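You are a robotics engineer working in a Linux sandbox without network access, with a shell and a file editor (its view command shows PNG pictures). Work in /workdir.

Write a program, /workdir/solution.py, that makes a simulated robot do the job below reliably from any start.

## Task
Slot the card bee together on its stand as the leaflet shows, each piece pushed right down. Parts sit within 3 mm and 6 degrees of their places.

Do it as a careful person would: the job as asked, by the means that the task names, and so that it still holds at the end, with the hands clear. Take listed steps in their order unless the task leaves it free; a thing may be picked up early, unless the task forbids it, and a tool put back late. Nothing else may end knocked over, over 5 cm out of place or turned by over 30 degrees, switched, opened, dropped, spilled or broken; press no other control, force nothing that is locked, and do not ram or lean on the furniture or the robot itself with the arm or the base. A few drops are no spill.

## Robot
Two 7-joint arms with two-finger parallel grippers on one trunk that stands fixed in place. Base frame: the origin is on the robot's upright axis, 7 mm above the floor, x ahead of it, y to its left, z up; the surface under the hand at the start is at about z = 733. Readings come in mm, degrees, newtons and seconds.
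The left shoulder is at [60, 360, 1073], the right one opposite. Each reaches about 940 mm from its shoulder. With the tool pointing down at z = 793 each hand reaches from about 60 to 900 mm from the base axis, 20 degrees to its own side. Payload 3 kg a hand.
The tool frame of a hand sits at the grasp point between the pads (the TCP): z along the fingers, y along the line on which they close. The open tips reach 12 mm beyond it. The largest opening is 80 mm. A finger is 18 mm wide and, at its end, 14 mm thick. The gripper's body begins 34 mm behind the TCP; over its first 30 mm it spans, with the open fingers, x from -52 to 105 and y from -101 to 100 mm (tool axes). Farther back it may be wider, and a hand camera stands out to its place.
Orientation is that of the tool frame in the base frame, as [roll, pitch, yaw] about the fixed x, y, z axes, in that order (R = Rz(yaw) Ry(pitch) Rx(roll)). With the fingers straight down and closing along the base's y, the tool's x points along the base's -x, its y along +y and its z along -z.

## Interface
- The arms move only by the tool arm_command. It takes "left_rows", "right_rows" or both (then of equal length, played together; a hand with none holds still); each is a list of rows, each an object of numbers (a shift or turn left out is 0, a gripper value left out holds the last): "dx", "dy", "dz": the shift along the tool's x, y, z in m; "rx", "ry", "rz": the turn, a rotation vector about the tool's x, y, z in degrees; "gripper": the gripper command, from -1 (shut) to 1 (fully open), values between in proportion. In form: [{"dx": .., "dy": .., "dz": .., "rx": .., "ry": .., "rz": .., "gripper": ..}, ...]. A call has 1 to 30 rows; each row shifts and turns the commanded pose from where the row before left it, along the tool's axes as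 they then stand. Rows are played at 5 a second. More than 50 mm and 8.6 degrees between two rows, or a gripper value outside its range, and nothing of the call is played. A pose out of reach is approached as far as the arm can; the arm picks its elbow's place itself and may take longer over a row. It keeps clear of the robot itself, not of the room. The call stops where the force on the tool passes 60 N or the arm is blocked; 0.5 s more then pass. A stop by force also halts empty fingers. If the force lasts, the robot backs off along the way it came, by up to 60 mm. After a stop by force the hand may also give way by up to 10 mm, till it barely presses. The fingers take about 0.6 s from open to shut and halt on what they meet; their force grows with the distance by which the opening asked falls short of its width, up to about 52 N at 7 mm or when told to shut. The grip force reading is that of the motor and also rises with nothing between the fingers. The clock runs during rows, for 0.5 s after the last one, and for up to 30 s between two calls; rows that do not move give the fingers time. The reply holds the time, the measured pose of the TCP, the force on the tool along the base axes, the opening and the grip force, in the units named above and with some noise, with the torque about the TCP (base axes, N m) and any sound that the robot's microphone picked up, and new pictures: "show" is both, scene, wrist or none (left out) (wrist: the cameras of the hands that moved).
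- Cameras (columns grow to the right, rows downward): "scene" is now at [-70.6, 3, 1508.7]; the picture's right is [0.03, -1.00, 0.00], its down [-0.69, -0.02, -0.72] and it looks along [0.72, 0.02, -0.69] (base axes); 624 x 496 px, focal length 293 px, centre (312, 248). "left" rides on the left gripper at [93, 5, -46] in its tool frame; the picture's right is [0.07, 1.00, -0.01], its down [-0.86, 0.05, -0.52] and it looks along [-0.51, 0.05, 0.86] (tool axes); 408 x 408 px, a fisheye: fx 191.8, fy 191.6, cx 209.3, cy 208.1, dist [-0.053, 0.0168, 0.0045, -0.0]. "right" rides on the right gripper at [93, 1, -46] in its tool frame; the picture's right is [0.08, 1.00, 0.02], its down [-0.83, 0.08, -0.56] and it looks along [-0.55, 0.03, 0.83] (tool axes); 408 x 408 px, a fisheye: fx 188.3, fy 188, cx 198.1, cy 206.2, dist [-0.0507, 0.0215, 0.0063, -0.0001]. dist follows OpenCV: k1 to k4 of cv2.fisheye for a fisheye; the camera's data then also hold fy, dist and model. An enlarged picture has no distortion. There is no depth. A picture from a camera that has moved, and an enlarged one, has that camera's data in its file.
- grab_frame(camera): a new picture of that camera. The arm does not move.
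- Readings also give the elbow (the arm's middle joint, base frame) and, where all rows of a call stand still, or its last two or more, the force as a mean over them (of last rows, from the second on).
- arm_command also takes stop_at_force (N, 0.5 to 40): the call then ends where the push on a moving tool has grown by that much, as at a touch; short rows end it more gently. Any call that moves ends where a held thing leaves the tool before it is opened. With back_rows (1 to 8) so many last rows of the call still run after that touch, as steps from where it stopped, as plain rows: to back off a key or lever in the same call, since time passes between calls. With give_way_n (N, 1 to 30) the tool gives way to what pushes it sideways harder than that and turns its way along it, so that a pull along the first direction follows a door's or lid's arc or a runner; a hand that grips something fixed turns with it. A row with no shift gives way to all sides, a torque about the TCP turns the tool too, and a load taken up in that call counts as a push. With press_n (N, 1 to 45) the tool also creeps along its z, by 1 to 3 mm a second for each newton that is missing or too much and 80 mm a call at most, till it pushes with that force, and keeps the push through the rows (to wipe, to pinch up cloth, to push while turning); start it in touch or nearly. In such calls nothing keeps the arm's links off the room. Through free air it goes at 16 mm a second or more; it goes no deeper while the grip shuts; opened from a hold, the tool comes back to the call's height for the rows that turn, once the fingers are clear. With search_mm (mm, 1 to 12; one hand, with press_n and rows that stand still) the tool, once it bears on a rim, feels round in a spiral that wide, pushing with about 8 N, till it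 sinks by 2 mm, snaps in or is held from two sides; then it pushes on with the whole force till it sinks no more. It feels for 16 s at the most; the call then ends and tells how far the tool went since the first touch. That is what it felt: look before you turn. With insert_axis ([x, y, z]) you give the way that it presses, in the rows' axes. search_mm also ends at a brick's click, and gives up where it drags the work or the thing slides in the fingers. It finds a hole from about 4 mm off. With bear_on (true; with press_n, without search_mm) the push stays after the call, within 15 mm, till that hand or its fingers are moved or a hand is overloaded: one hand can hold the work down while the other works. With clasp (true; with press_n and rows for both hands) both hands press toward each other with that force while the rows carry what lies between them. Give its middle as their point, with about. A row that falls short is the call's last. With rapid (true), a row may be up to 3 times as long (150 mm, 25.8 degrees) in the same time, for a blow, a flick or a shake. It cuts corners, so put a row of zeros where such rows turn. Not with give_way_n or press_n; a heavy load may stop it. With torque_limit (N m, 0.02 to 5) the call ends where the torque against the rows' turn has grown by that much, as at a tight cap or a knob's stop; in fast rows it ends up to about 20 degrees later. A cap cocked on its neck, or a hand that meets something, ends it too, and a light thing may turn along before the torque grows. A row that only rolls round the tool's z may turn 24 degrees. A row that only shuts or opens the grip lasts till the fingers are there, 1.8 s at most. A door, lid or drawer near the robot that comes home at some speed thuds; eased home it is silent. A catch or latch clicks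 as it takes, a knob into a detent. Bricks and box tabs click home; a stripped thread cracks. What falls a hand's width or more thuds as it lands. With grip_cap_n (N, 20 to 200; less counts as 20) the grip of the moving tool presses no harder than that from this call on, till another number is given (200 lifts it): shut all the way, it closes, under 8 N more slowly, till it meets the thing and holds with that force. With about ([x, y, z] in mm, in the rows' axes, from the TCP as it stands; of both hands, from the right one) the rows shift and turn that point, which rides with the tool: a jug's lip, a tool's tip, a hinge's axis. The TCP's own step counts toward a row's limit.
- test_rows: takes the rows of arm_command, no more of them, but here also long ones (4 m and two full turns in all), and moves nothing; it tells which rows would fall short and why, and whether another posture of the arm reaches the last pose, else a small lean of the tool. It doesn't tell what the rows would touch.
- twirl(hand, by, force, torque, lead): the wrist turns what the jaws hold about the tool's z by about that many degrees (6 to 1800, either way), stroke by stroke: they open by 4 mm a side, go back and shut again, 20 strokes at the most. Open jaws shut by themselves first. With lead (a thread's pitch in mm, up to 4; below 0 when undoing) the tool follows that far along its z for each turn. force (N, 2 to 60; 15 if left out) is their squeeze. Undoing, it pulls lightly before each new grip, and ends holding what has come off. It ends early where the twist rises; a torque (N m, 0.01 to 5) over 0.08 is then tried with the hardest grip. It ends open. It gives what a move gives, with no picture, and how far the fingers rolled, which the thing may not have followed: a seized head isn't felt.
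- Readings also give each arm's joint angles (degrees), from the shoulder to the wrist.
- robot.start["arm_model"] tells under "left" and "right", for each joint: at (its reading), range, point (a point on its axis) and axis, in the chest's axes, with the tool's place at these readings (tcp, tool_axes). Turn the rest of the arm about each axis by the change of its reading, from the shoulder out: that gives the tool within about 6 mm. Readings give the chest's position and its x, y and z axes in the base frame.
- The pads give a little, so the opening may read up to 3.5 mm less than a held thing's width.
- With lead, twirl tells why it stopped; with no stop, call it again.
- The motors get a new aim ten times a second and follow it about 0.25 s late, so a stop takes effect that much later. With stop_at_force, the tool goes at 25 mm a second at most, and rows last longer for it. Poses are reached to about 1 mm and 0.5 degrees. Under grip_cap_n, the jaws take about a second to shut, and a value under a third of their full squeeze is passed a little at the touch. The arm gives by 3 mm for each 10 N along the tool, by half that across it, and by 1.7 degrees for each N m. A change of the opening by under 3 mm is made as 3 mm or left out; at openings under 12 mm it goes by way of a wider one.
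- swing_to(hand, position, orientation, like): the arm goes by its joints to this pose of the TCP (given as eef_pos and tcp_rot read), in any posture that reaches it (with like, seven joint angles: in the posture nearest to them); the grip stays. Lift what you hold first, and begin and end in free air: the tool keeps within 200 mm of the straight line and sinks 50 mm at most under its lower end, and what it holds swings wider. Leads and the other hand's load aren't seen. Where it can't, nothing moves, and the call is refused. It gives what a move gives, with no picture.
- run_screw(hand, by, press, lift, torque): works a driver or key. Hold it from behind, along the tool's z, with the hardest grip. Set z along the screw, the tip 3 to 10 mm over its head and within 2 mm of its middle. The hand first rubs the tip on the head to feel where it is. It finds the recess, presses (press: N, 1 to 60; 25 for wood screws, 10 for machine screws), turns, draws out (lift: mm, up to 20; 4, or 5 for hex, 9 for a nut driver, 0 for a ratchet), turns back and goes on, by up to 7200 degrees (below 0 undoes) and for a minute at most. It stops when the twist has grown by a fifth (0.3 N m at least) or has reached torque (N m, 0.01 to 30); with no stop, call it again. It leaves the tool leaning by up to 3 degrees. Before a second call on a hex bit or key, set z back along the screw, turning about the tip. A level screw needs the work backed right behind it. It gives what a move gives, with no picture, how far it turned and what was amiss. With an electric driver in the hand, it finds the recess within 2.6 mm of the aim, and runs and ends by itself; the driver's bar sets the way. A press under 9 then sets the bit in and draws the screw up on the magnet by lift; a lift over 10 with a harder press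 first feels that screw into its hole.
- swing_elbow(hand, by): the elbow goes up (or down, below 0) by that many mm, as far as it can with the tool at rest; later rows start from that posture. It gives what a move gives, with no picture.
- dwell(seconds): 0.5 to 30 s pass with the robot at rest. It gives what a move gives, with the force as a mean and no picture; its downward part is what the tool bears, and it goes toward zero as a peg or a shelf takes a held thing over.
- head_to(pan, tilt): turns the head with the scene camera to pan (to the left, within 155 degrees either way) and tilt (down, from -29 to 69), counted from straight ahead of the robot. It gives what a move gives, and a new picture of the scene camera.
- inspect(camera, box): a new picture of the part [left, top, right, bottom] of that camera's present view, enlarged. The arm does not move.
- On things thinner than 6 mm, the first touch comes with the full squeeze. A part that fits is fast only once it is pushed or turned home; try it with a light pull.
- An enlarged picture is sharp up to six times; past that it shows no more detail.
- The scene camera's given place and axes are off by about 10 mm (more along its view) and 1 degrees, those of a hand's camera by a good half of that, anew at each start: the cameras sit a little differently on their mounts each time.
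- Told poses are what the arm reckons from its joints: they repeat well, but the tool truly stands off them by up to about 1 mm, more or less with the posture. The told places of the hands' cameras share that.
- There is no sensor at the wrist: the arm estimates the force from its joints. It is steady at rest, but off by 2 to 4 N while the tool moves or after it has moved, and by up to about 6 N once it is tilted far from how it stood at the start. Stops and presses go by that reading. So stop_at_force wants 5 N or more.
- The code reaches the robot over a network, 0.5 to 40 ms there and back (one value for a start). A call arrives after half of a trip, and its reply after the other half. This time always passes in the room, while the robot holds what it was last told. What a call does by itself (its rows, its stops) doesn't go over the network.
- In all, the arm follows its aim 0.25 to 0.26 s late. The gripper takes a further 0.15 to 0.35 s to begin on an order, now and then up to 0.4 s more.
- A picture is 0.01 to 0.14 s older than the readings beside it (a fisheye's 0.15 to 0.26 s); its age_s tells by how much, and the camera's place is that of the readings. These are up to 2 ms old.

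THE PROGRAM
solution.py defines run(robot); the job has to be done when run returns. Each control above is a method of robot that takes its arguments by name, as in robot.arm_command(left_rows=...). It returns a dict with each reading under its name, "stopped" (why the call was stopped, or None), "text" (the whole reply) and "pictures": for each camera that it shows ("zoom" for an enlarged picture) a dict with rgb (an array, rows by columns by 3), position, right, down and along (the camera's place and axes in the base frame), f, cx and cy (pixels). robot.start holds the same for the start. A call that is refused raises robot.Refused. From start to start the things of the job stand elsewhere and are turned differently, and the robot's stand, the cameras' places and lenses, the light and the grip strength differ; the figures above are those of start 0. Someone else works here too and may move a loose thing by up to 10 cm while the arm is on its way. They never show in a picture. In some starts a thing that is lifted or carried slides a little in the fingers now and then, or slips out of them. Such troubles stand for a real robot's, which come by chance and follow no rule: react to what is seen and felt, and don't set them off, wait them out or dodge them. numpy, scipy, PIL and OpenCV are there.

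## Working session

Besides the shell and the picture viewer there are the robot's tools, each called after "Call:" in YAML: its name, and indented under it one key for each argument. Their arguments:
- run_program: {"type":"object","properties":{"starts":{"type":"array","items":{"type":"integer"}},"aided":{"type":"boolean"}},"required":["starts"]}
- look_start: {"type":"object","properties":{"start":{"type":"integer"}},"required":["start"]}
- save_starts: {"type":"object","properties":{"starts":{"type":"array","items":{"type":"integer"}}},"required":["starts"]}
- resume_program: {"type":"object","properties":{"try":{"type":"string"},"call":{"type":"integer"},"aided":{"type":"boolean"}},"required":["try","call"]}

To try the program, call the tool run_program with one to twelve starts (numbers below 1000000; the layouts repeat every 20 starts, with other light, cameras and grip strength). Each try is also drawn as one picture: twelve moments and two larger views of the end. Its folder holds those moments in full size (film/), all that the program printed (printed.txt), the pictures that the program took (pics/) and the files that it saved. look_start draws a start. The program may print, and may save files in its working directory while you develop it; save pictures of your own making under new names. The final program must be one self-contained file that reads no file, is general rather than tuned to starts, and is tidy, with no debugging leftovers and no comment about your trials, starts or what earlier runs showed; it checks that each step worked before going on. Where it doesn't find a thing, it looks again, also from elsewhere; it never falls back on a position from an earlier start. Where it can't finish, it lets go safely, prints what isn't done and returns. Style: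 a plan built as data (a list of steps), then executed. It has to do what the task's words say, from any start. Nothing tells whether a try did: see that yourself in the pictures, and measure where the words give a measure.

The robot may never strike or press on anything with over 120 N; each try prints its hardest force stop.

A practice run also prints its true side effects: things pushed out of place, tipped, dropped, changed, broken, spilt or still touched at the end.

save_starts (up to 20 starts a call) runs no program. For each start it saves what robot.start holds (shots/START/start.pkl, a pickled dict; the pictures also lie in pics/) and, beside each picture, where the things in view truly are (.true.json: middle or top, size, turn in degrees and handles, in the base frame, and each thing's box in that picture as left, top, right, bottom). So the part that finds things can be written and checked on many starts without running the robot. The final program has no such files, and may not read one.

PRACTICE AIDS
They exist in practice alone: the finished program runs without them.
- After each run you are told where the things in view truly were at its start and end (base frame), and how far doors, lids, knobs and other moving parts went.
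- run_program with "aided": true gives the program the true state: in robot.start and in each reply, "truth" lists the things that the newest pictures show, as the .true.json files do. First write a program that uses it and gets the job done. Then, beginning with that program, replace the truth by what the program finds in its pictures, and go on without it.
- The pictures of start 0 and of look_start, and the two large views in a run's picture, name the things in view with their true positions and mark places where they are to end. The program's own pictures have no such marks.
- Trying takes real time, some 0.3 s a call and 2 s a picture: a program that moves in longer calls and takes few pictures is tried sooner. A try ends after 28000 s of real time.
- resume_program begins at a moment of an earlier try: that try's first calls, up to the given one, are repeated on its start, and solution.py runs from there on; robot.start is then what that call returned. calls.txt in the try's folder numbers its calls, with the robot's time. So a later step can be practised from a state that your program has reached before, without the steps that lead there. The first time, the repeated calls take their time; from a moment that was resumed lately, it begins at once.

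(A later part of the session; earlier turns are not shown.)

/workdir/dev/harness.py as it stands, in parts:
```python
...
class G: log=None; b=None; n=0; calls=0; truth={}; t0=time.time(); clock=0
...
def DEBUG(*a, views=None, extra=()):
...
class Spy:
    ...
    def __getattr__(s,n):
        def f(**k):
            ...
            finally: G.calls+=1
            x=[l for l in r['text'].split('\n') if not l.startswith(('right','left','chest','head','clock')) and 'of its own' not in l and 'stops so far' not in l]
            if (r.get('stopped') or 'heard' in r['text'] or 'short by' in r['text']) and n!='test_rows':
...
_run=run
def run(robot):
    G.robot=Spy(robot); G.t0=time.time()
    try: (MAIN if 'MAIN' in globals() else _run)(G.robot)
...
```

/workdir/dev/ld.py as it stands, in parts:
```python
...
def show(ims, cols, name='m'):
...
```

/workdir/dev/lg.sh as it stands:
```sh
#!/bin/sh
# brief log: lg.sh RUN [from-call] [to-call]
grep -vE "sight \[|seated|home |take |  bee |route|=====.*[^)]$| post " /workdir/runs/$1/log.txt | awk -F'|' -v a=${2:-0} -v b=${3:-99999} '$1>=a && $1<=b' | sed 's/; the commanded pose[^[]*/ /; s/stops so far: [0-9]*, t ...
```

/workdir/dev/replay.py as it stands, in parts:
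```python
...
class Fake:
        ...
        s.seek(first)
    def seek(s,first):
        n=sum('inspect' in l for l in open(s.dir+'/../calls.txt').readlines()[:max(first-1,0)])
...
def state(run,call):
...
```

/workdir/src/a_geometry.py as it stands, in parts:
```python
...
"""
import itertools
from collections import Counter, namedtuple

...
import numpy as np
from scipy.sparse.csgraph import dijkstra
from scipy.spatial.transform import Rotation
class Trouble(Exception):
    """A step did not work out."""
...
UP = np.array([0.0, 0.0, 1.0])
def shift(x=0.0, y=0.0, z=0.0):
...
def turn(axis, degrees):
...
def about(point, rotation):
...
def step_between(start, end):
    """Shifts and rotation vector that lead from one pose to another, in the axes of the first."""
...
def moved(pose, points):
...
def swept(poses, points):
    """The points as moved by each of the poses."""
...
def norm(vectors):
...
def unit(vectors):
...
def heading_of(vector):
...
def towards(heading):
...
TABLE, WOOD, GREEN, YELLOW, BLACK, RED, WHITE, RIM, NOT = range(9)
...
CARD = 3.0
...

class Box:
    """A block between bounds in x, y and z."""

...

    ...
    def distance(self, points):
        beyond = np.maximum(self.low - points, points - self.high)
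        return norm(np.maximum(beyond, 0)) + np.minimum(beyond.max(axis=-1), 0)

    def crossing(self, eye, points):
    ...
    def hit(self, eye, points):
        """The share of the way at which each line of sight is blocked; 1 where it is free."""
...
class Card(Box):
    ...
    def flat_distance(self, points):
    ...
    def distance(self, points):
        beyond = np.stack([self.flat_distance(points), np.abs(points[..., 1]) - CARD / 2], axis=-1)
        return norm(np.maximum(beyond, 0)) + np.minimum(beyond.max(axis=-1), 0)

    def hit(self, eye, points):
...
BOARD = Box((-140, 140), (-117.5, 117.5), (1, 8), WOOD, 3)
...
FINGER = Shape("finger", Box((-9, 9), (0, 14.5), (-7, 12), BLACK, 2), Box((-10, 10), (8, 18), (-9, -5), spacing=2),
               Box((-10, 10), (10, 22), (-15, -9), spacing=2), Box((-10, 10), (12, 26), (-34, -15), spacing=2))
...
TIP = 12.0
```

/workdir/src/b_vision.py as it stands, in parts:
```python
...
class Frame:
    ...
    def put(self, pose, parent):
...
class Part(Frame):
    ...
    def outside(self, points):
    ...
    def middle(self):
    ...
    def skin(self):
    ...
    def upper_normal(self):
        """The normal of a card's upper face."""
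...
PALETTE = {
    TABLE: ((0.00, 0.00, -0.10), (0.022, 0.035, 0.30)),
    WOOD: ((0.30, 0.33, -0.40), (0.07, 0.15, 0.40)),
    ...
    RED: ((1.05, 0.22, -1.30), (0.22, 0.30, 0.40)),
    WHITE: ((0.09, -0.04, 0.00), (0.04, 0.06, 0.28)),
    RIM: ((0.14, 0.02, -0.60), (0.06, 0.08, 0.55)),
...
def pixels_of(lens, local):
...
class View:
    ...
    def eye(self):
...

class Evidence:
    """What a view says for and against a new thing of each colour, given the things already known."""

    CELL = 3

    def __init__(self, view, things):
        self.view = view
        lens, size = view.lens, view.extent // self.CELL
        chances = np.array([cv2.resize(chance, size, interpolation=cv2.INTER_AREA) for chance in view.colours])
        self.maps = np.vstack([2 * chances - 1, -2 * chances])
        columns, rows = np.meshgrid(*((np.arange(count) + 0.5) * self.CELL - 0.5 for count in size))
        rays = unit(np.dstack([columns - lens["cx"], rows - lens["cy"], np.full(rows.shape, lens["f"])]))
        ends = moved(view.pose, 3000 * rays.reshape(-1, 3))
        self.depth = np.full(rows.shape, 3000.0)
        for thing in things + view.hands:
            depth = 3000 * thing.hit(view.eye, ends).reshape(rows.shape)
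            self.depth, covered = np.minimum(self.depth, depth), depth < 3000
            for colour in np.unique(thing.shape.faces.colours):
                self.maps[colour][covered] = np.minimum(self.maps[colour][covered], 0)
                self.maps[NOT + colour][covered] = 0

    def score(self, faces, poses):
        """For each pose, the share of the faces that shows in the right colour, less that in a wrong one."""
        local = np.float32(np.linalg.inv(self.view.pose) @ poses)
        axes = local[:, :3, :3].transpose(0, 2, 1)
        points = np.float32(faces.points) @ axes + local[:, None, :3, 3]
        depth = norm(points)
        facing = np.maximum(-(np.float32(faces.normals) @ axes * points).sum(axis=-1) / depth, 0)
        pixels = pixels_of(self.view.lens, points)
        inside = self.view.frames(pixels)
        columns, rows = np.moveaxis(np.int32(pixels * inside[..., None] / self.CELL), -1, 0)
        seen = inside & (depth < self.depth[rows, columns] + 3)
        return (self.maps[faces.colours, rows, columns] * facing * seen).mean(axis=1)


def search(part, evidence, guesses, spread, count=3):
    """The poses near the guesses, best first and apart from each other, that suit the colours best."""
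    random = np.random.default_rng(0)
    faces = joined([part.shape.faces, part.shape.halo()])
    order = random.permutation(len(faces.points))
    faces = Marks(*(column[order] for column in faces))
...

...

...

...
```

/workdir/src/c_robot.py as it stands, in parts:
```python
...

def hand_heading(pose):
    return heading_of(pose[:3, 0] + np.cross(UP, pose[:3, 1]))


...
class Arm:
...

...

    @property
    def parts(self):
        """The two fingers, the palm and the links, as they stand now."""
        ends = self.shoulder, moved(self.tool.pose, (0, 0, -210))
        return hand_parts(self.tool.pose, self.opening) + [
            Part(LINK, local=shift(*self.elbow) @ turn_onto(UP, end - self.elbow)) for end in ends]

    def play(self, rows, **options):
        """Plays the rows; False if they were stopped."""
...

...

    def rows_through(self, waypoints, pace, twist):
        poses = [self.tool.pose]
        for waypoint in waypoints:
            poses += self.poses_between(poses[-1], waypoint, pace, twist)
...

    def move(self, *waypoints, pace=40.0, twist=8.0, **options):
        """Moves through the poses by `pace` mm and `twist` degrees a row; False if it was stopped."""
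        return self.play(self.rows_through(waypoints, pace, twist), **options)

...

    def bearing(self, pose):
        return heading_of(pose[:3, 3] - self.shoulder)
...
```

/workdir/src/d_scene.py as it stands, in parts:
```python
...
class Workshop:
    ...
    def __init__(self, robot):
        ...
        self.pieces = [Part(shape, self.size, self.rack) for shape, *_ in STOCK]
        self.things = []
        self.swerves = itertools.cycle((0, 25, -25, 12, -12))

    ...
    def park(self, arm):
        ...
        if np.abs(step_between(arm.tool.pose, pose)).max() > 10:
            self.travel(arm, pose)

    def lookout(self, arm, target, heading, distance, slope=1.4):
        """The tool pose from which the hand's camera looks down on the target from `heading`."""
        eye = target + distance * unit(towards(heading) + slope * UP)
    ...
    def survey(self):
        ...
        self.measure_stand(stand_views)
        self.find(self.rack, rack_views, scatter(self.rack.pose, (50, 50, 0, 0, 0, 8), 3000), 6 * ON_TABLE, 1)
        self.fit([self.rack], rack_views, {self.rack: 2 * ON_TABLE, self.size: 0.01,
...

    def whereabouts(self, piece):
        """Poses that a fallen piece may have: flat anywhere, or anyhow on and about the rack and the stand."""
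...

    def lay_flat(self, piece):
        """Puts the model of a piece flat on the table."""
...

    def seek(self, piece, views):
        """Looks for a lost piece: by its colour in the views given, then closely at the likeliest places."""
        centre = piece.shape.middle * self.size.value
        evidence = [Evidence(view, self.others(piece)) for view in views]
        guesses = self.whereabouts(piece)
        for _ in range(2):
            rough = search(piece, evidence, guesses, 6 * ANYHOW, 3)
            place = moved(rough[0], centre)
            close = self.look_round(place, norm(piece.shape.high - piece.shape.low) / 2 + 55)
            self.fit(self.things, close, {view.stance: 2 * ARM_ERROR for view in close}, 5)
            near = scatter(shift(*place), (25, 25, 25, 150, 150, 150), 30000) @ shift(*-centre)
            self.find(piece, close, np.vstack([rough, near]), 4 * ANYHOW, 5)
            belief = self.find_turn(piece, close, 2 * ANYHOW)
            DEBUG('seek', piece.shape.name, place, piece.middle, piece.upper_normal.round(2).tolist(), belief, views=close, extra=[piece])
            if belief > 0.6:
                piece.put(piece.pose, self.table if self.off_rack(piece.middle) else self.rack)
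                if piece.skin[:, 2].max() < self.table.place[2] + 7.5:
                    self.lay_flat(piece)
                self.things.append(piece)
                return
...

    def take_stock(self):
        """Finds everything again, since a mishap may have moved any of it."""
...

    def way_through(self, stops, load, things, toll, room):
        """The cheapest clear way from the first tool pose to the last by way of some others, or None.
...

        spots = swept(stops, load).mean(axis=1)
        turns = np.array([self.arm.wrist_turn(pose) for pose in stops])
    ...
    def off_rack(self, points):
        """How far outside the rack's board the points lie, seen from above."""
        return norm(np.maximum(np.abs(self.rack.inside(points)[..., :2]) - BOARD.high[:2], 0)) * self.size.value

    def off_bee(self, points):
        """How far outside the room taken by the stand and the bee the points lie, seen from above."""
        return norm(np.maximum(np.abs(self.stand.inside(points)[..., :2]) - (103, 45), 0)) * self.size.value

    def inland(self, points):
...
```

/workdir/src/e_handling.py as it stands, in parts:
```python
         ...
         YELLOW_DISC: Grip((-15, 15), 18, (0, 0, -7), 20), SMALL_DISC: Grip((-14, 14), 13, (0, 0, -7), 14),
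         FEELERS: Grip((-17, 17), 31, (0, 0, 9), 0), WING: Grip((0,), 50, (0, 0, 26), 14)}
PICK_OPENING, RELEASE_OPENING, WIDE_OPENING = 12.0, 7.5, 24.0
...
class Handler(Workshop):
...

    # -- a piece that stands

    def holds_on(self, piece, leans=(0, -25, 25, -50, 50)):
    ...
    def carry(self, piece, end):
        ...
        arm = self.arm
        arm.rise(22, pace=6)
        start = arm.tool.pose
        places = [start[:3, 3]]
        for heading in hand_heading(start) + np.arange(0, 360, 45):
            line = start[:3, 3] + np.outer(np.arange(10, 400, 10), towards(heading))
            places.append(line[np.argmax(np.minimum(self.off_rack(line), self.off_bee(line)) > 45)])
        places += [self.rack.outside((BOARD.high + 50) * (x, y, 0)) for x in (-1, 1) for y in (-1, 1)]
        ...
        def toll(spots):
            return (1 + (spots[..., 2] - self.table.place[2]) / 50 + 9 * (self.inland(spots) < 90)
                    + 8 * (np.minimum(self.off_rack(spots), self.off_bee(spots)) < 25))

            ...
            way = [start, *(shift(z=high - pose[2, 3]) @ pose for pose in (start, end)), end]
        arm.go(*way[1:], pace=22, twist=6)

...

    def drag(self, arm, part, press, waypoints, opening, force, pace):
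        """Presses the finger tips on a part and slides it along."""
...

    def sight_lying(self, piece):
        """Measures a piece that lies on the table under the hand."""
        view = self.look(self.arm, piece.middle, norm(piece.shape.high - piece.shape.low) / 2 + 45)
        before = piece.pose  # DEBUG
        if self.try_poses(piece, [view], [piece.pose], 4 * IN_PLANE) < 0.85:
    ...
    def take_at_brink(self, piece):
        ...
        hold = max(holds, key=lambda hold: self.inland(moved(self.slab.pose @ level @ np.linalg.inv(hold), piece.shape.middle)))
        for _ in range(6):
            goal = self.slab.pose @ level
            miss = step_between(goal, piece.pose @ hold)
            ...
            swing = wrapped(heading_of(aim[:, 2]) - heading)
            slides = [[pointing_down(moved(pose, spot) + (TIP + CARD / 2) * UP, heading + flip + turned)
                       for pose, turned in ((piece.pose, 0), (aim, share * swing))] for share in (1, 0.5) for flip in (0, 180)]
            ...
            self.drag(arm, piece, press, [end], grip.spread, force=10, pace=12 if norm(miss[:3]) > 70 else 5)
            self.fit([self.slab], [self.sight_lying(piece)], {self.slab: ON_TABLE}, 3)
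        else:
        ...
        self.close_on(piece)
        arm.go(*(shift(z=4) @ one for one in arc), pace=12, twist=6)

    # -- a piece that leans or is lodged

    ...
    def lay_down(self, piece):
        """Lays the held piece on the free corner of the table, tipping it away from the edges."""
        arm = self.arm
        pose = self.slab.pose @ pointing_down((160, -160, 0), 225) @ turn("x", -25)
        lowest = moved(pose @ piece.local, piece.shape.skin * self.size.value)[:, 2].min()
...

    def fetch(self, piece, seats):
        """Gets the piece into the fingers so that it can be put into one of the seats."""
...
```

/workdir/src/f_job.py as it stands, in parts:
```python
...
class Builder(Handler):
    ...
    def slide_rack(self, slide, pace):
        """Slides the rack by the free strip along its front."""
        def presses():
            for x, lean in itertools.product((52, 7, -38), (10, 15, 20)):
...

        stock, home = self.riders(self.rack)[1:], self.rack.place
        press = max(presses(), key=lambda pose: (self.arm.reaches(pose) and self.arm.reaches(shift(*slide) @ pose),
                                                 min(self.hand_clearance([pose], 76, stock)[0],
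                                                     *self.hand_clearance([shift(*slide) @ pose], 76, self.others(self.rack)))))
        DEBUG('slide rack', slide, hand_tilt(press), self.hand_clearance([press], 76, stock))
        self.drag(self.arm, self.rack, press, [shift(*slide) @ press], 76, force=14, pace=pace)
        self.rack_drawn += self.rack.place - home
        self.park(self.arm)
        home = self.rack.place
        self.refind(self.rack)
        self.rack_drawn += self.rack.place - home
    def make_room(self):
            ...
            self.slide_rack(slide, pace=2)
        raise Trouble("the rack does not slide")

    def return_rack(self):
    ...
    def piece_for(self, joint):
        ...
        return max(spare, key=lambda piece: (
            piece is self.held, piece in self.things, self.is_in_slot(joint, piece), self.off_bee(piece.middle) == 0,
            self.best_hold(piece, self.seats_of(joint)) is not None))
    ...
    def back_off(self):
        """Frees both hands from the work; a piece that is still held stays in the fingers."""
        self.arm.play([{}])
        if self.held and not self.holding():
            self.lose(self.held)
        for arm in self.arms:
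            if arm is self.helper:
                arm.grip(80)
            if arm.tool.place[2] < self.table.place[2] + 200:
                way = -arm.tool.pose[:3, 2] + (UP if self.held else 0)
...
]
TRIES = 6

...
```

```bash
cd /workdir && python - <<'EOF'
p='src/b_vision.py'; s=open(p).read()
s=s.replace("(0.022, 0.035, 0.30))","(0.019, 0.032, 0.30))").replace("WHITE: ((0.09, -0.04, 0.00), (0.04, 0.06, 0.28))","WHITE: ((0.08, -0.045, 0.00), (0.04, 0.05, 0.28))")
i=s.index("class Evidence:"); j=s.index("def search(")
s=s[:i]+'''class Evidence:
    """What a view says for and against a new thing of each colour, given the things already known."""

    CELL = 3

    def __init__(self, view, things):
        self.view = view
        lens, size = view.lens, view.extent // self.CELL
        chances = np.array([cv2.resize(chance, size, interpolation=cv2.INTER_AREA) for chance in view.colours])
        self.maps = np.vstack([chances - 0.35, -chances])
        columns, rows = np.meshgrid(*((np.arange(count) + 0.5) * self.CELL - 0.5 for count in size))
        rays = unit(np.dstack([columns - lens["cx"], rows - lens["cy"], np.full(rows.shape, lens["f"])]))
        ends = moved(view.pose, 3000 * rays.reshape(-1, 3))
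        self.depth = np.full(rows.shape, 3000.0)
        for thing in things + view.hands:
            depth = 3000 * thing.hit(view.eye, ends).reshape(rows.shape)
            self.depth, covered = np.minimum(self.depth, depth), depth < 3000
            for colour in np.unique(thing.shape.faces.colours):
                self.maps[colour][covered] = np.minimum(self.maps[colour][covered], 0)
                self.maps[NOT + colour][covered] = 0

    def read(self, colours, points):
        """What speaks for these colours at points given in the camera's axes, and which of the points show."""
        pixels = pixels_of(self.view.lens, points)
        inside = self.view.frames(pixels)
        columns, rows = np.moveaxis(np.int32(pixels * inside[..., None] / self.CELL), -1, 0)
        seen = inside & (norm(points) < self.depth[rows, columns] + 3)
        return self.maps[colours, rows, columns] * seen, seen

    def score(self, faces, poses):
        """For each pose, how much of the faces shows in the right colour, less what shows in a wrong one."""
        local = np.float32(np.linalg.inv(self.view.pose) @ poses)
        axes = local[:, :3, :3].transpose(0, 2, 1)
        points = np.float32(faces.points) @ axes + local[:, None, :3, 3]
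        facing = np.maximum(-(np.float32(faces.normals) @ axes * unit(points)).sum(axis=-1), 0)
        return (self.read(faces.colours, points)[0] * facing).mean(axis=1)


def traces_of(part, evidence, grid):
    """For each point of a grid, how well the views agree on a patch of the part's colours there."""
    colours = np.unique(part.shape.faces.colours)[:, None, None, None]
    votes, seen = zip(*(one.read(colours, moved(np.linalg.inv(one.view.pose), grid)) for one in evidence))
    agreed = np.maximum(np.max(votes, axis=1).sum(axis=0) / (np.sum(seen, axis=0) + 1), 0) ** 2
    return gaussian_filter(agreed, (1.5, 1.5, 0.7)) - gaussian_filter(agreed, (6, 6, 0.7))


'''+s[j:]
open(p,'w').write(s)
p='src/a_geometry.py'; s=open(p).read()
s=s.replace("from scipy.sparse","from scipy.ndimage import gaussian_filter\nfrom scipy.sparse")
open(p,'w').write(s)
p='src/d_scene.py'; s=open(p).read()
i=s.index("    def whereabouts("); j=s.index("    def lay_flat(")
s=s[:i]+'''    def whereabouts(self, piece, views):
        """The places within reach where a lost piece may be, the likeliest first."""
        grid = moved(self.table.pose, np.moveaxis(np.mgrid[200:900:8, -800:900:8, 3:160:8], 0, -1))
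        odds = traces_of(piece, [Evidence(view, self.others(piece)) for view in views], grid)
        odds *= (self.inland(grid) > 0) & (np.minimum(*(arm.distance_to(grid) for arm in self.arms)) < REACH + 50)
        odds *= (grid[..., 2] < self.table.place[2] + 80) | (self.off_bee(grid) < 10)
        odds /= 1 + norm((grid - piece.middle)[..., :2]) / 300
        for place in self.searched:
            odds[norm(grid - place) < 50] /= 2
        while odds.max() > 0:
            place = grid[np.unravel_index(np.argmax(odds), odds.shape)]
            DEBUG('odds', place, round(odds.max(), 3))
            yield place
            odds[norm(grid - place) < 70] = 0

    def poses_near(self, piece, place):
        """Poses that a piece may have about a place: as it was but lower, flat, on edge, or anyhow."""
        centre, span = shift(*-piece.shape.middle * self.size.value), piece.shape.radius / 2
        sunk = scatter(shift(z=-40), (10, 10, 40, 0, 0, 0), 5000) @ scatter(piece.pose, (0, 0, 0, 12, 12, 12), 5000)[::-1]
        spun = scatter(shift(*place), (span, span, 10, 0, 0, 180), 10000)
        rolled = scatter(np.eye(4), (0, 0, 0, 0, 180, 0), 10000)
        anyhow = scatter(shift(*place), (span, span, 20, 150, 150, 150), 30000)
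        return np.vstack([sunk, np.vstack([spun[::2] @ turn("x", 90), spun[1::2] @ turn("x", -90), spun @ rolled, anyhow]) @ centre])

'''+s[j:]
i=s.index("    def seek("); j=s.index("    def take_stock(")
s=s[:i]+'''    def seek(self, piece, views):
        """Looks for a lost piece: by its colour in the views given, then closely at the likeliest places."""
        last = piece.local
        for place in itertools.islice(self.whereabouts(piece, views), 3):
            close = self.look_round(place, piece.shape.radius + 55)
            self.fit(self.things, close, {view.stance: 2 * ARM_ERROR for view in close}, 5)
            self.find(piece, close, self.poses_near(piece, place), 4 * ANYHOW, 5)
            belief = self.find_turn(piece, close, 2 * ANYHOW)
            DEBUG('seek', piece.shape.name, place, piece.middle, piece.upper_normal.round(2).tolist(), belief, views=close, extra=[piece])
            if belief > 0.6:
                piece.put(piece.pose, self.table if self.off_rack(piece.middle) else self.rack)
                if piece.skin[:, 2].max() < self.table.place[2] + 7.5:
                    self.lay_flat(piece)
                self.things.append(piece)
                return
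            piece.local = last
            self.searched.append(place)

'''+s[j:]
s=s.replace("        self.things = []\n        self.swerves","        self.things, self.searched = [], []\n        self.swerves")
s=s.replace("scatter(self.rack.pose, (50, 50, 0, 0, 0, 8), 3000), 6 * ON_TABLE, 1)","scatter(self.rack.pose, (60, 60, 0, 0, 0, 60), 20000), 6 * ON_TABLE, 2)")
open(p,'w').write(s)
EOF
dev/mk.sh; cat > /tmp/t2.py <<'EOF'
import sys; sys.path.insert(0,'/workdir/dev')
from replay import *
import time
for a in sys.argv[1:]:
    run,call=a.split(':'); call=int(call)
    b,f=state(run,call)
    def seek(piece,views):
        t=time.time(); list(itertools.islice(b.whereabouts(piece,views),4)); print(time.time()-t)
    b.seek=seek
    b.arm.opening=0; f.r['left_grip_width']=0
    b.recover()
EOF
python /tmp/t2.py 015_start29:430 015_start29:69 015_start4:232 >/tmp/o1 & python /tmp/t2.py 015_start4:567 015_start4:373 015_start4:483 >/tmp/o2; wait; cat /tmp/o1 /tmp/o2 | grep -v refind
```

```text
456|7s odds [488.  296.  751.4] 0.106
456|7s odds [440.  272.  807.4] 0.084
456|7s odds [824.   48.  791.4] 0.057
456|7s odds [ 792.  -192.   775.4] 0.043
1.7312846183776855
95|12s odds [ 440.  -224.   815.4] 0.106
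95|12s odds [ 480.  -272.   783.4] 0.078
95|12s odds [ 400.  -208.   871.4] 0.07
95|12s odds [ 408.  -160.   815.4] 0.062
1.7973804473876953
258|18s odds [624.  256.  773.6] 0.04
258|18s odds [568.  240.  813.6] 0.002
258|18s odds [ 504.  -264.   741.6] 0.002
258|18s odds [624.    8.  741.6] 0.001
1.7706613540649414
593|8s odds [ 824.  -128.   813.6] 0.051
593|8s odds [528.  -40.  765.6] 0.047
593|8s odds [ 800.  -264.   813.6] 0.041
593|8s odds [ 880.  -368.   797.6] 0.036
1.7588081359863281
399|13s odds [656.  352.  741.6] 0.175
399|13s odds [ 824.  -128.   813.6] 0.037
399|13s odds [624.  312.  789.6] 0.033
399|13s odds [ 872.  -224.   797.6] 0.023
1.8279998302459717
509|18s odds [488.  280.  741.6] 0.159
509|18s odds [432.  256.  813.6] 0.092
509|18s odds [496.  576.  757.6] 0.037
509|18s odds [ 848.  -120.   805.6] 0.032
1.7317273616790771
```

```bash
cd /workdir && python - <<'EOF'
p='src/d_scene.py'; s=open(p).read()
s=s.replace("12, 12, 12), 5000)[::-1]","12, 12, 12), 5000)").replace("< REACH + 50)","< REACH + 20)")
s=s.replace('''            self.travel(arm, pose)

    def lookout''','''            self.travel(arm, pose)
            arm.raise_elbow()

    def lookout''')
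i=s.index("    def way_through("); j=s.index("        spots = swept(stops, load)")
s=s[:i]+'''    def is_clear(self, poses, load, things, needed):
        """At which of the tool poses the hand and the points of its load keep far enough from the things."""
        return ((self.clearance(load, poses, things) > needed)
                & (self.hand_clearance(poses, 2 * CARD, things) > np.maximum(needed - 1.5, 0)))

    def way_through(self, stops, load, things, toll, room):
        """The cheapest clear way from the first tool pose to the last by way of some others, or None.

        `load` holds points that go with the tool, `toll` prices the places that they pass, and
        `room` tells for each distance from the start how far they have to keep from the things."""
        stops = [stops[0], *filter(self.arm.reaches, stops[1:-1]), stops[-1]]

        def is_clear(poses):
            return self.is_clear(poses, load, things, room(norm((np.array(poses) - stops[0])[:, :3, 3])))

'''+s[j:]
s=s.replace('''        return norm(np.maximum(np.abs(self.rack.inside(points)[..., :2]) - BOARD.high[:2], 0)) * self.size.value''','''        return outward(np.abs(self.rack.inside(points)[..., :2]) - BOARD.high[:2]) * self.size.value''')
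s=s.replace('''        return norm(np.maximum(np.abs(self.stand.inside(points)[..., :2]) - (103, 45), 0)) * self.size.value
''','''        return outward(np.abs(self.stand.inside(points)[..., :2]) - (103, 45)) * self.size.value

    def off_work(self, points):
        return np.minimum(self.off_rack(points), self.off_bee(points))
''')
s=s.replace("self.table if self.off_rack(piece.middle) else self.rack","self.table if self.off_rack(piece.middle) > 0 else self.rack")
open(p,'w').write(s)

p='src/a_geometry.py'; s=open(p).read()
s=s.replace('''class Box:
''','''def outward(beyond):
    """The distance from a box, negative inside it, of points that lie so far beyond its sides."""
    return norm(np.maximum(beyond, 0)) + np.minimum(beyond.max(axis=-1), 0)


class Box:
''')
s=s.replace('''        beyond = np.maximum(self.low - points, points - self.high)
        return norm(np.maximum(beyond, 0)) + np.minimum(beyond.max(axis=-1), 0)
''','''        return outward(np.maximum(self.low - points, points - self.high))
''')
s=s.replace('''        beyond = np.stack([self.flat_distance(points), np.abs(points[..., 1]) - CARD / 2], axis=-1)
        return norm(np.maximum(beyond, 0)) + np.minimum(beyond.max(axis=-1), 0)
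''','''        return outward(np.stack([self.flat_distance(points), np.abs(points[..., 1]) - CARD / 2], axis=-1))
''')
s=s.replace("import itertools\n","import contextlib\nimport itertools\n")
open(p,'w').write(s)

p='src/c_robot.py'; s=open(p).read()
s=s.replace('''    def rows_through(self, waypoints, pace, twist):
        poses = [self.tool.pose]
''','''    def rows_through(self, start, waypoints, pace, twist):
        poses = [start]
''').replace("self.rows_through(waypoints,","self.rows_through(self.tool.pose, waypoints,")
s=s.replace('''    def bearing(self, pose):''','''    def raise_elbow(self):
        """Brings the elbow back over the arm if it has sunk to one side."""
        sideways = np.cross(UP, towards(self.bearing(self.tool.pose)))
        if abs(sideways @ (self.elbow - self.shoulder)) > 130:
            before = self.elbow  # DEBUG
            with contextlib.suppress(self.robot.Refused):
                self.read(self.robot.swing_elbow(hand=self.name, by=200))
            DEBUG('elbow', self.name, before, self.elbow)

    def bearing(self, pose):''')
s=s.replace('''def hand_heading(pose):''','''def pressing(spot, heading, lean):
    """The tool pose in which the finger tips rest on the spot by one edge, slanting towards `heading`."""
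    return pointing_down(spot, heading) @ turn("y", lean) @ shift(x=FINGER.high[0] * np.sign(lean), z=-TIP)


def hand_heading(pose):''')
open(p,'w').write(s)

p='src/e_handling.py'; s=open(p).read()
s=s.replace('''        arm.rise(22, pace=6)
        start = arm.tool.pose
''','''        start = shift(z=22) @ arm.tool.pose
''').replace('''        arm.go(*way[1:], pace=22, twist=6)''','''        arm.go(start, pace=6)
        arm.go(*way[1:], pace=22, twist=6)''')
s=s.replace("np.minimum(self.off_rack(line), self.off_bee(line))","self.off_work(line)").replace("np.minimum(self.off_rack(spots), self.off_bee(spots))","self.off_work(spots)")
i=s.index("    def drag("); j=s.index("    def sight_lying(")
s=s[:i]+'''    def drag(self, part, way, opening, depth=1.8, pace=4.0):
        """Sets the finger tips on a part, aims `depth` below the touch, and slides it along the way."""
        arm = self.arm
        arm.grip(opening)
        self.travel(arm, way[0] @ shift(z=-100))
        arm.go(shift(z=12) @ way[0], pace=15)
        if arm.move(shift(z=-10) @ way[0], pace=1.2, stop_at_force=6):
            raise Trouble(f"the fingers do not feel the {part.shape.name}")
        start = arm.tool.pose
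        arm.play(arm.rows_through(way[0], [shift(z=-depth) @ pose for pose in way], pace, pace / 2), stop_at_force=35)
        DEBUG('drag', part.shape.name, step_between(way[0], start), step_between(way[-1], arm.tool.pose), arm.force)
        swing = about(start[:3, 3], turn("z", hand_heading(arm.tool.pose) - hand_heading(start)))
        part.put(shift(*(arm.tool.pose - start)[:2, 3]) @ swing @ part.pose, self.table)
        arm.move(shift(z=depth + 3) @ arm.tool.pose, pace=1.5)
        arm.go(arm.tool.pose @ shift(z=-100), pace=20)

    def presses_on(self, piece):
        """Tool poses with room for the hand and the finger tips on a lying piece, the most central first."""
        faces = piece.shape.faces
        inner = (faces.normals @ piece.pose[2, :3] > 0) & (piece.shape.solids[0].flat_distance(faces.points) < -4)
        spots = piece.outside(faces.points[inner])
        spots = spots[np.argsort(norm(spots - piece.middle))][::len(spots) // 30 + 1]
        for spot in spots:
            poses = [pressing(spot, heading, lean) for heading in range(0, 360, 30) for lean in (15, -15, 40)]
            poses = [pose for pose in poses if self.arm.reaches(pose)]
            if poses:
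                room = self.hand_clearance(poses, 2 * CARD, self.others(piece))
                merits = room - [hand_tilt(pose) / 10 + abs(self.arm.wrist_turn(pose)) / 100 for pose in poses]
                yield from (poses[index] for index in np.argsort(-merits)[:2] if room[index] > 1)

    def slide_clear(self, piece):
        """Slides a piece that lies on or against something straight towards the bare table."""
        options = []
        lengths = np.arange(6, 200, 6)
        for press in itertools.islice(self.presses_on(piece), 0, 12, 3):
            load = moved(np.linalg.inv(press), piece.skin[::3])
            for heading in range(0, 360, 15):
                poses = [shift(*length * towards(heading)) @ press for length in lengths]
                free = np.cumprod(self.is_clear(poses, load, self.others(piece), -2.5))
                out = np.minimum(self.off_work(swept([press] + poses, load)), 15).mean(axis=1)
                gains = (out[1:] - out[0] - lengths / 50) * free
                options.append((gains.max(), press, poses[np.argmax(gains)]))
        gain, *way = max(options, key=lambda option: option[0], default=[0])
        DEBUG('slide clear', gain, way and way[1][:3, 3] - way[0][:3, 3])
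        if gain > 1:
            self.drag(piece, way, 2 * CARD, depth=2.5)
        return gain > 1

    def slide_to_bay(self, piece):
        """Slides a piece that lies flat on the table to the arm's free place."""
        lanes = [self.slab.outside((x, y, 0)) for x in (70, 130, 200) for y in range(-1250, -200, 170)]
        lanes += [self.rack.outside((BOARD.high + 60) * (x, y, 0)) for x in (-1, 1) for y in (-1, 1)]
        for press in itertools.islice(self.presses_on(piece), 8):
            def taken(place, heading):
                swing = about(piece.middle, turn("z", heading - hand_heading(press)))
                return shift(*(place - piece.middle)[:2]) @ swing @ press

            stops = [shift(*length * towards(way)) @ press for way in range(0, 360, 30) for length in (80, 170)]
            stops += [taken(place, heading) for place in lanes for heading in (135, 180, 225)]
            way = self.way_through([press, *stops, taken(self.bay, 180)], moved(np.linalg.inv(press), piece.skin[::2]),
                                   self.others(piece),
                                   lambda spots: 1 + 2 * (self.inland(spots) < 90) + 50 * (self.inland(spots) < 45),
                                   lambda distance: np.clip(distance / 20 - 9, -2.5, 6))
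            if way:
                DEBUG('slide', hand_heading(press), [(pose[:3, 3] - self.table.place).round().tolist() for pose in way])
                self.drag(piece, way, 2 * CARD)
                return True
        return False

'''+s[j:]
s=s.replace('''        view = self.look(self.arm, piece.middle, norm(piece.shape.high - piece.shape.low) / 2 + 45)
''','''        self.arm.go(pointing_down(piece.middle + 115 * UP, hand_heading(self.arm.tool.pose)))
        view = self.look(self.arm, piece.middle, piece.shape.radius + 45)
''')
i=s.index("            slides = [[pointing_down"); j=s.index("            self.fit([self.slab], [self.sight_lying")
s=s[:i]+'''            ways = [[pressing(moved(pose, spot) + CARD / 2 * UP, heading + flip + turned, 12)
                     for pose, turned in ((piece.pose, 0), (aim, np.clip(swing, -90, 90)))] for flip in (0, 180)]
            self.drag(piece, min(ways, key=lambda way: abs(arm.wrist_turn(way[0]) + np.clip(swing, -90, 90) / 2)), grip.spread)
'''+s[j:]
s=s.replace("FEELERS: Grip((-17, 17), 31, (0, 0, 9), 0)","FEELERS: Grip((-17, 17), 31, (0, 0, 12), 6)")
s=s.replace("        for _ in range(6):\n            goal = self.slab.pose @ level","        for _ in range(8):\n            goal = self.slab.pose @ level")
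s=s.replace('''        arm.go(*(shift(z=4) @ one for one in arc), pace=12, twist=6)
''','''        arm.go(*(shift(z=4) @ one for one in arc), pace=12, twist=6)
        arm.raise_elbow()
''')
s=s.replace('''        pose = self.slab.pose @ pointing_down((160, -160, 0), 225) @ turn("x", -25)''','''        pose = pointing_down(self.bay, 225) @ turn("x", -25)''')
s=s.replace("on the free corner of the table, tipping","on the arm's free place, tipping")
s=s.replace('''    # -- a piece that stands
''','''    @property
    def bay(self):
        """The working arm's free place on the table: the left corner, or for the right arm the middle."""
        along = -150 if self.arm.side > 0 else self.slab.inside((400, 100, 0))[1]
        return self.slab.outside((140 if self.arm.side > 0 else 90, along, 0))

    # -- a piece that stands
''')
i=s.index("    def fetch(")
s=s[:i]+'''    def retrieve(self, piece):
        """Brings a piece that cannot be taken as it is one stage nearer to the arm's free place."""
        if piece.skin[:, 2].max() < self.table.place[2] + 2 * CARD:
            return self.slide_to_bay(piece) or self.slide_clear(piece)
        return self.fish_out(piece) or (piece.upper_normal[2] > 0.6 and self.slide_clear(piece))

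    def retrieve_by_helper(self, piece):
        self.park(self.arm)
        self.helper, self.arm = self.arms
        try:
            return self.retrieve(piece)
        finally:
            self.arm, self.helper = self.arms

    def fetch(self, piece, seats):
        """Gets the piece into the fingers so that it can be put into one of the seats."""
        for _ in range(5):
            if piece not in self.things:
                raise Trouble(f"the {piece.shape.name} was not found")
            hold = self.best_hold(piece, seats)
            if hold is not None:
                return self.take(piece, hold)
            self.park(self.helper)
            if not (self.retrieve(piece) or self.retrieve_by_helper(piece)):
                break
            if piece in self.things and norm(piece.middle - self.bay) < 60:
                return self.take_at_brink(piece)
            self.take_stock()
        raise Trouble(f"there is no room for the fingers at the {piece.shape.name}")
'''
open(p,'w').write(s)

p='src/f_job.py'; s=open(p).read()
i=s.index("        def presses():"); j=s.index("        self.rack_drawn += self.rack.place - home\n        self.park")
s=s[:i]+'''        stock, home = self.riders(self.rack)[1:], self.rack.place

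        def merit(way):
            return all(map(self.arm.reaches, way)), min(*self.hand_clearance(way[:1], 76, stock),
                                                        *self.hand_clearance(way[1:], 76, self.others(self.rack)))

        presses = [pressing(self.rack.outside((x, -114, 8)), heading_of(-self.rack.pose[:, 1]), lean)
                   for x in (52, 7, -38) for lean in (-10, -15, -20)]
        self.drag(self.rack, max(([press, shift(*slide) @ press] for press in presses), key=merit), 76, 5.5, pace)
'''+s[j:]
s=s.replace("pace=8)\n        raise Trouble(\"the rack does","pace=5)\n        raise Trouble(\"the rack does")
s=s.replace("self.off_bee(piece.middle) == 0","self.off_bee(piece.middle) < 0")
s=s.replace('''        self.arm.play([{}])
        if self.held and not self.holding():
            self.lose(self.held)
        for arm in self.arms:
            if arm is self.helper:
                arm.grip(80)
''','''        self.arm.play([{}])
        self.helper.grip(80)
        for piece in self.pieces:
            if piece.parent is self.helper.tool or (piece is self.held and not self.holding()):
                self.lose(piece)
        for arm in self.arms:
''')
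s=s.replace("TRIES = 6","TRIES = 8")
open(p,'w').write(s)
EOF
cat > dev/x_inject.py <<'EOF'
HAZARD=1/110
def MAIN(robot):
    rnd=np.random.default_rng(int(abs(sum(robot.start['left_eef_pos']))*10)+SEED)
    play=Arm.play
    def faulty(s,rows,**o):
        b=G.b
        if b and s.name=='left' and b.held and 'dx' in rows[0] and getattr(b.held,'drops',0)<1:
            hit=np.flatnonzero(rnd.random(min(len(rows),27))<HAZARD*(3 if len(rows)>12 and not o else 1))
            if len(hit):
                k=hit[0]; b.held.drops=1
                play(s,rows[:k]+[dict(rows[k],gripper=-0.7)]+rows[k+1:k+3]); play(s,[{'gripper':-1}])
                DEBUG('INJECT',b.held.shape.name,s.tool.place-b.table.place,'rack',b.off_rack(s.tool.place).round(),'bee',b.off_bee(s.tool.place).round(),s.opening)
                return False
        return play(s,rows,**o)
    Arm.play=faulty
    _run(robot)
SEED=0
EOF
python - <<'EOF'
p='/workdir/dev/harness.py'; s=open(p).read()
s=s.replace("    G.robot=Spy(robot); G.t0=time.time()","    G.robot=Spy(robot); G.t0=time.time(); pickle.dump(robot.start,open('start.pkl','wb'))")
s=s.replace("'stops so far' not in l]","'stops so far' not in l and l.strip()[-1:]!='N']")
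open(p,'w').write(s)
EOF
dev/mk.sh dev/x_inject.py; python - <<'EOF'
import sys; sys.path.insert(0,'/workdir/dev')
from replay import *
for c in (35,103,364,440,483,567,595):
    b,f=state('015_start4',c)
    print(c,[(a.elbow,round(np.cross(UP, towards(a.bearing(a.tool.pose)))@(a.elbow-a.shoulder))) for a in b.arms])
import time
b,f=state('015_start4',440); p=[p for p in b.pieces if p.parent is b.table][0]
b.drag=lambda *a,**k: None
t=time.time(); print(b.slide_to_bay(p),time.time()-t); print(b.slide_clear(p),time.time()-t)
EOF
```

```text
35 [(array([  52.9,  346.9, 1399. ]), -9), (array([ 221. , -390.9, 1355. ]), -3)]
103 [(array([  67.1,  322. , 1397. ]), -37), (array([ -20. , -363. , 1390.1]), -24)]
364 [(array([ 152. ,  199. , 1341.9]), -16), (array([ -20.1, -363. , 1390. ]), -24)]
440 [(array([ 184. ,  166.1, 1305.1]), 3), (array([ -17. , -365. , 1390.1]), -25)]
483 [(array([ 179.1,  334. , 1376. ]), -12), (array([ -20.8, -368.1, 1389.1]), -30)]
567 [(array([  90. ,   41.8, 1139. ]), -219), (array([ -19.9, -367.9, 1390. ]), -29)]
595 [(array([ 230.8,  109. , 1194.3]), -300), (array([  47. , -365.8, 1399. ]), -11)]
440|0s slide 119.99999999999999 [[660.0, 345.0, 17.0], [525.0, 422.0, 17.0]]
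True 0.12963485717773438
440|4s slide clear -0.0 [-62.4 -36.    0. ]
False 3.5751044750213623
```

Call:
run_program:
  starts: [41,43,45,47]
  aided: true

```text
start 41: the program ran to its end; ended at 1189 s after 655 calls; force stops 0; side effects: none; picture: runs/019_start41/film.png
truly, at the start (base frame, mm): bee stand middle [718.0, -176.0, 765.0], turned -139.0 degrees; card bee body middle [787.0, 164.0, 800.0], turned -77.0 degrees; small black card disc middle [617.0, 219.0, 782.0], turned 103.0 degrees; yellow card disc middle [639.0, 143.0, 788.0], turned 108.0 degrees; large black card disc middle [627.0, 176.0, 792.0], turned 103.0 degrees; yellow card disc middle [657.0, 47.0, 788.0], turned 103.0 degrees; small black card disc middle [647.0, 90.0, 782.0], turned 103.0 degrees; card wing middle [714.0, 221.0, 797.0], turned -77.0 degrees; card wing middle [733.0, 140.0, 797.0], turned -77.0 degrees; card feeler piece middle [735.0, 22.0, 787.0], turned -75.0 degrees; bee parts rack middle [699.0, 133.0, 761.0], turned -77.0 degrees
truly, at the end (base frame, mm): bee stand middle [500.0, -180.0, 765.0], turned -65.0 degrees; card bee body middle [400.0, 594.0, 751.0], turned 130.0 degrees; small black card disc middle [613.0, 218.0, 782.0], turned 103.0 degrees; yellow card disc middle [635.0, 143.0, 788.0], turned 108.0 degrees; large black card disc middle [623.0, 175.0, 792.0], turned 103.0 degrees; yellow card disc middle [653.0, 46.0, 788.0], turned 103.0 degrees; small black card disc middle [643.0, 89.0, 782.0], turned 103.0 degrees; card wing middle [709.0, 220.0, 797.0], turned -77.0 degrees; card wing middle [728.0, 139.0, 797.0], turned -77.0 degrees; card feeler piece middle [731.0, 22.0, 787.0], turned -75.0 degrees
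find the things: the views of the rack and the stand do not agree
body into the stand: the left arm was stopped on its way
body into the stand: the body was not found
body into the stand: the body is not alone between the fingers
body into the stand: the body is not alone between the fingers
body into the stand: the body did not slide along
body into the stand: the body could not be slid to the edge
body into the stand: the body did not slide along
body into the stand: the body could not be slid to the edge
Not done: body into the stand; large disc onto the middle; front yellow disc; rear yellow disc; front small disc; rear small disc; feelers onto the head; check what the wings will cover; far wing; near wing; slide the rack back; check the whole bee

start 43: the program ran to its end; ended at 520 s after 382 calls; force stops 0; side effects: bee rib4 is still touched; picture: runs/019_start43/film.png
truly, at the start (base frame, mm): bee stand middle [666.0, -46.0, 747.0], turned -93.0 degrees; card bee body middle [720.0, 213.0, 782.0], turned -92.0 degrees; small black card disc middle [572.0, 315.0, 763.0], turned 99.0 degrees; yellow card disc middle [582.0, 218.0, 770.0], turned 92.0 degrees; large black card disc middle [579.0, 250.0, 773.0], turned 84.0 degrees; yellow card disc middle [585.0, 141.0, 770.0], turned 87.0 degrees; small black card disc middle [587.0, 165.0, 763.0], turned 97.0 degrees; card wing middle [673.0, 289.0, 779.0], turned -88.0 degrees; card wing middle [676.0, 207.0, 779.0], turned -88.0 degrees; card feeler piece middle [655.0, 92.0, 769.0], turned 92.0 degrees; bee parts rack middle [642.0, 206.0, 743.0], turned -88.0 degrees
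truly, at the end (base frame, mm): bee stand middle [543.0, -153.0, 747.0], turned -65.0 degrees; card bee body middle [543.0, -152.0, 787.0], turned -66.0 degrees; small black card disc middle [529.0, -121.0, 805.0], turned 115.0 degrees; yellow card disc middle [538.0, -142.0, 806.0], turned 115.0 degrees; large black card disc middle [548.0, -163.0, 806.0], turned 114.0 degrees; yellow card disc middle [557.0, -184.0, 806.0], turned 114.0 degrees; small black card disc middle [578.0, -201.0, 880.0], turned 114.0 degrees; card wing middle [673.0, 289.0, 779.0], turned -88.0 degrees; card wing middle [676.0, 207.0, 779.0], turned -88.0 degrees; card feeler piece middle [655.0, 93.0, 769.0], turned 92.0 degrees; bee leaflet middle [921.0, -13.0, 864.0], turned -80.0 degrees
rear yellow disc: the left arm was stopped on its way
front small disc: the left arm was stopped on its way
rear small disc: the small black disc slipped out of the fingers
rear small disc: the left arm fell short of its aim
rear small disc: the left arm fell short of its aim
rear small disc: the left arm fell short of its aim
rear small disc: the left arm fell short of its aim
rear small disc: the left arm fell short of its aim
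rear small disc: the left arm fell short of its aim
rear small disc: the left arm fell short of its aim
Not done: rear small disc; feelers onto the head; check what the wings will cover; far wing; near wing; slide the rack back; check the whole bee
The hands could not be cleared: the left arm fell short of its aim

start 45: the program ran to its end; ended at 684 s after 473 calls; force stops 0; side effects: none; picture: runs/019_start45/film.png
truly, at the start (base frame, mm): bee stand middle [646.0, -96.0, 747.0], turned -96.0 degrees; card bee body middle [696.0, 231.0, 780.0], turned -76.0 degrees; small black card disc middle [542.0, 269.0, 762.0], turned 89.0 degrees; yellow card disc middle [554.0, 200.0, 769.0], turned 104.0 degrees; large black card disc middle [544.0, 241.0, 772.0], turned 104.0 degrees; yellow card disc middle [582.0, 108.0, 769.0], turned 99.0 degrees; small black card disc middle [570.0, 148.0, 762.0], turned 98.0 degrees; card wing middle [626.0, 285.0, 777.0], turned -76.0 degrees; card wing middle [644.0, 208.0, 777.0], turned -76.0 degrees; card feeler piece middle [654.0, 107.0, 768.0], turned 108.0 degrees; bee parts rack middle [613.0, 200.0, 743.0], turned -76.0 degrees; bee leaflet middle [907.0, 16.0, 864.0], turned -87.0 degrees; crimper frame middle [835.0, -132.0, 1412.0], turned -86.0 degrees; top plate middle [809.0, -328.0, 1376.0], turned -86.0 degrees
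truly, at the end (base frame, mm): bee stand middle [501.0, -190.0, 747.0], turned -65.0 degrees; card bee body middle [501.0, -189.0, 786.0], turned -65.0 degrees; small black card disc middle [472.0, 271.0, 749.0], turned -85.0 degrees; yellow card disc middle [496.0, -180.0, 804.0], turned 118.0 degrees; large black card disc middle [506.0, -200.0, 804.0], turned 115.0 degrees; yellow card disc middle [480.0, 96.0, 751.0], turned -30.0 degrees; small black card disc middle [477.0, 127.0, 762.0], turned 95.0 degrees; card wing middle [555.0, 248.0, 777.0], turned -85.0 degrees; card wing middle [566.0, 170.0, 777.0], turned -85.0 degrees; card feeler piece middle [558.0, 70.0, 768.0], turned 100.0 degrees
large disc onto the middle: the large black disc is not where it was
large disc onto the middle: the left arm was stopped on its way
large disc onto the middle: there is no room for the fingers at the large black disc
front yellow disc: the yellow disc slipped out of the fingers
rear yellow disc: the rack was not found again
rear yellow disc: the rack was not found again
rear yellow disc: the rack was not found again
rear yellow disc: the rack was not found again
rear yellow disc: the rack was not found again
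rear yellow disc: the rack was not found again
rear yellow disc: the rack was not found again
rear yellow disc: the rack was not found again
Not done: rear yellow disc; front small disc; rear small disc; feelers onto the head; check what the wings will cover; far wing; near wing; slide the rack back; check the whole bee

start 47: the program ran to its end; ended at 1412 s after 815 calls; force stops 0; side effects: none; picture: runs/019_start47/film.png
truly, at the start (base frame, mm): bee stand middle [651.0, -301.0, 751.0], turned -99.0 degrees; card bee body middle [758.0, 7.0, 789.0], turned -94.0 degrees; small black card disc middle [598.0, 120.0, 769.0], turned 86.0 degrees; yellow card disc middle [591.0, 23.0, 776.0], turned 86.0 degrees; large black card disc middle [594.0, 72.0, 780.0], turned 86.0 degrees; yellow card disc middle [584.0, -73.0, 776.0], turned 86.0 degrees; small black card disc middle [585.0, -34.0, 769.0], turned 83.0 degrees; card wing middle [700.0, 91.0, 786.0], turned -94.0 degrees; card wing middle [693.0, 0.0, 786.0], turned -94.0 degrees; card feeler piece middle [659.0, -114.0, 775.0], turned 90.0 degrees; bee parts rack middle [656.0, 3.0, 746.0], turned -94.0 degrees; bee leaflet middle [907.0, -232.0, 866.0], turned -91.0 degrees
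truly, at the end (base frame, mm): bee stand middle [490.0, -180.0, 751.0], turned -65.0 degrees; card bee body middle [489.0, -179.0, 796.0], turned -65.0 degrees; small black card disc middle [377.0, 343.0, 769.0], turned 50.0 degrees; yellow card disc middle [316.0, 267.0, 776.0], turned 49.0 degrees; large black card disc middle [251.0, 265.0, 753.0], turned 95.0 degrees; yellow card disc middle [244.0, 197.0, 779.0], turned 50.0 degrees; small black card disc middle [262.0, 213.0, 761.0], turned 55.0 degrees; card wing middle [438.0, 262.0, 786.0], turned -130.0 degrees; card wing middle [379.0, 193.0, 786.0], turned -130.0 degrees; card feeler piece middle [289.0, 117.0, 775.0], turned 55.0 degrees; bee parts rack middle [354.0, 214.0, 746.0], turned -130.0 degrees
body into the stand: the left arm was stopped on its way
body into the stand: the body is not alone between the fingers
body into the stand: the body could not be slid to the edge
large disc onto the middle: the left arm was stopped on its way
large disc onto the middle: the large black disc was not found
large disc onto the middle: the rack was not found again
large disc onto the middle: the rack was not found again
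large disc onto the middle: the rack was not found again
large disc onto the middle: the rack was not found again
large disc onto the middle: the rack was not found again
large disc onto the middle: the left arm fell short of its aim
Not done: large disc onto the middle; front yellow disc; rear yellow disc; front small disc; rear small disc; feelers onto the head; check what the wings will cover; far wing; near wing; slide the rack back; check the whole bee
The hands could not be cleared: the left arm fell short of its aim
```

```bash
cd /workdir && dev/lg.sh 019_start45 | grep -v "refind\|odds" | head -40
```

```text
35|61s survey [0.87, 0.94, 0.85, 0.84, 0.83, 0.82, 0.89, 0.85, 0.92, 0.91, 0.96] [d001]
82|150s TROUBLE the large black disc is not where it was
82|150s ===== large disc onto the middle (recover)
121|197s INJECT large black disc [544. 241.9 259.7] rack -51.0 bee 330.0 0.0
121|197s TROUBLE the left arm was stopped on its way
121|197s ===== large disc onto the middle (recover)
154|248s seek large black disc [536. 232. 776.2] [545. 244.3 763.1] [-0.36, 0.78, 0.51] 0.39292395 [d014]
162|265s seek large black disc [568. 144. 752.2] [572.2 119.5 730.2] [-0.32, -0.45, 0.84] 0.6325995 [d015]
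166|274s slide clear 0 []
166|275s slide clear 0 []
166|275s TROUBLE there is no room for the fingers at the large black disc
166|275s ===== large disc onto the middle (recover)
196|326s seek large black disc [544. 272. 744.2] [543.2 239. 772.4] [-0.24, 0.97, 0.09] 0.9185002 [d019]
239|429s INJECT yellow disc [ 478. -188.6 174. ] rack 239.0 bee -26.0 0.0
239|429s TROUBLE the yellow disc slipped out of the fingers
239|429s ===== front yellow disc (recover)
273|480s seek yellow disc [576. 120. 760.2] [578.6 122.7 754.4] [0.04, -0.16, 0.99] 0.84604394 [d029]
281|499s seek yellow disc [ 544. -184. 776.2] [ 516.5 -193.1 785.6] [-0.54, 0.79, 0.29] 0.4272663 [d030]
289|514s seek yellow disc [ 496. -168. 832.2] [ 496.7 -180.6 810. ] [0.46, -0.89, 0.0] 0.9457029 [d031]
297|531s seek small black disc [560. 168. 760.2] [565.4 169.4 750.8] [-0.06, 0.21, 0.97] 0.8999289 [d032]
305|548s seek small black disc [536. 288. 752.2] [536.2 289.6 751.1] [-0.09, 0.34, 0.94] 0.8955536 [d033]
312|564s slide clear 63.46043645914336 [-98.5 -26.4 0. ]
316|575s ! arm_command {'stop_at_force': 6} stopped in row 16 (left hand): the force on the tool changed by as much as was asked [578.5, 119.5, 768.0] [2.6, -0.9, 4.3] 6.4
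317|590s drag yellow disc [ 0.8 -0.4 1.7 -0.4 0. -0. ] [ 2. 0.2 2.8 -0.3 0. -0.1] [ 4.4 -0.4 5. ]
339|620s TROUBLE the rack was not found again
339|620s ===== rear yellow disc (recover)
358|645s TROUBLE the rack was not found again
358|645s ===== rear yellow disc (recover)
377|669s TROUBLE the rack was not found again
377|669s ===== rear yellow disc (recover)
396|696s TROUBLE the rack was not found again
396|696s ===== rear yellow disc (recover)
415|720s TROUBLE the rack was not found again
415|720s ===== rear yellow disc (recover)
434|744s TROUBLE the rack was not found again
434|744s ===== rear yellow disc (recover)
453|767s TROUBLE the rack was not found again
453|767s ===== rear yellow disc (recover)
472|789s TROUBLE the rack was not found again
473|790s END k 0.931 z 733.2 slab [168.9 810.3 733.2] 3.7 cpu 134
```

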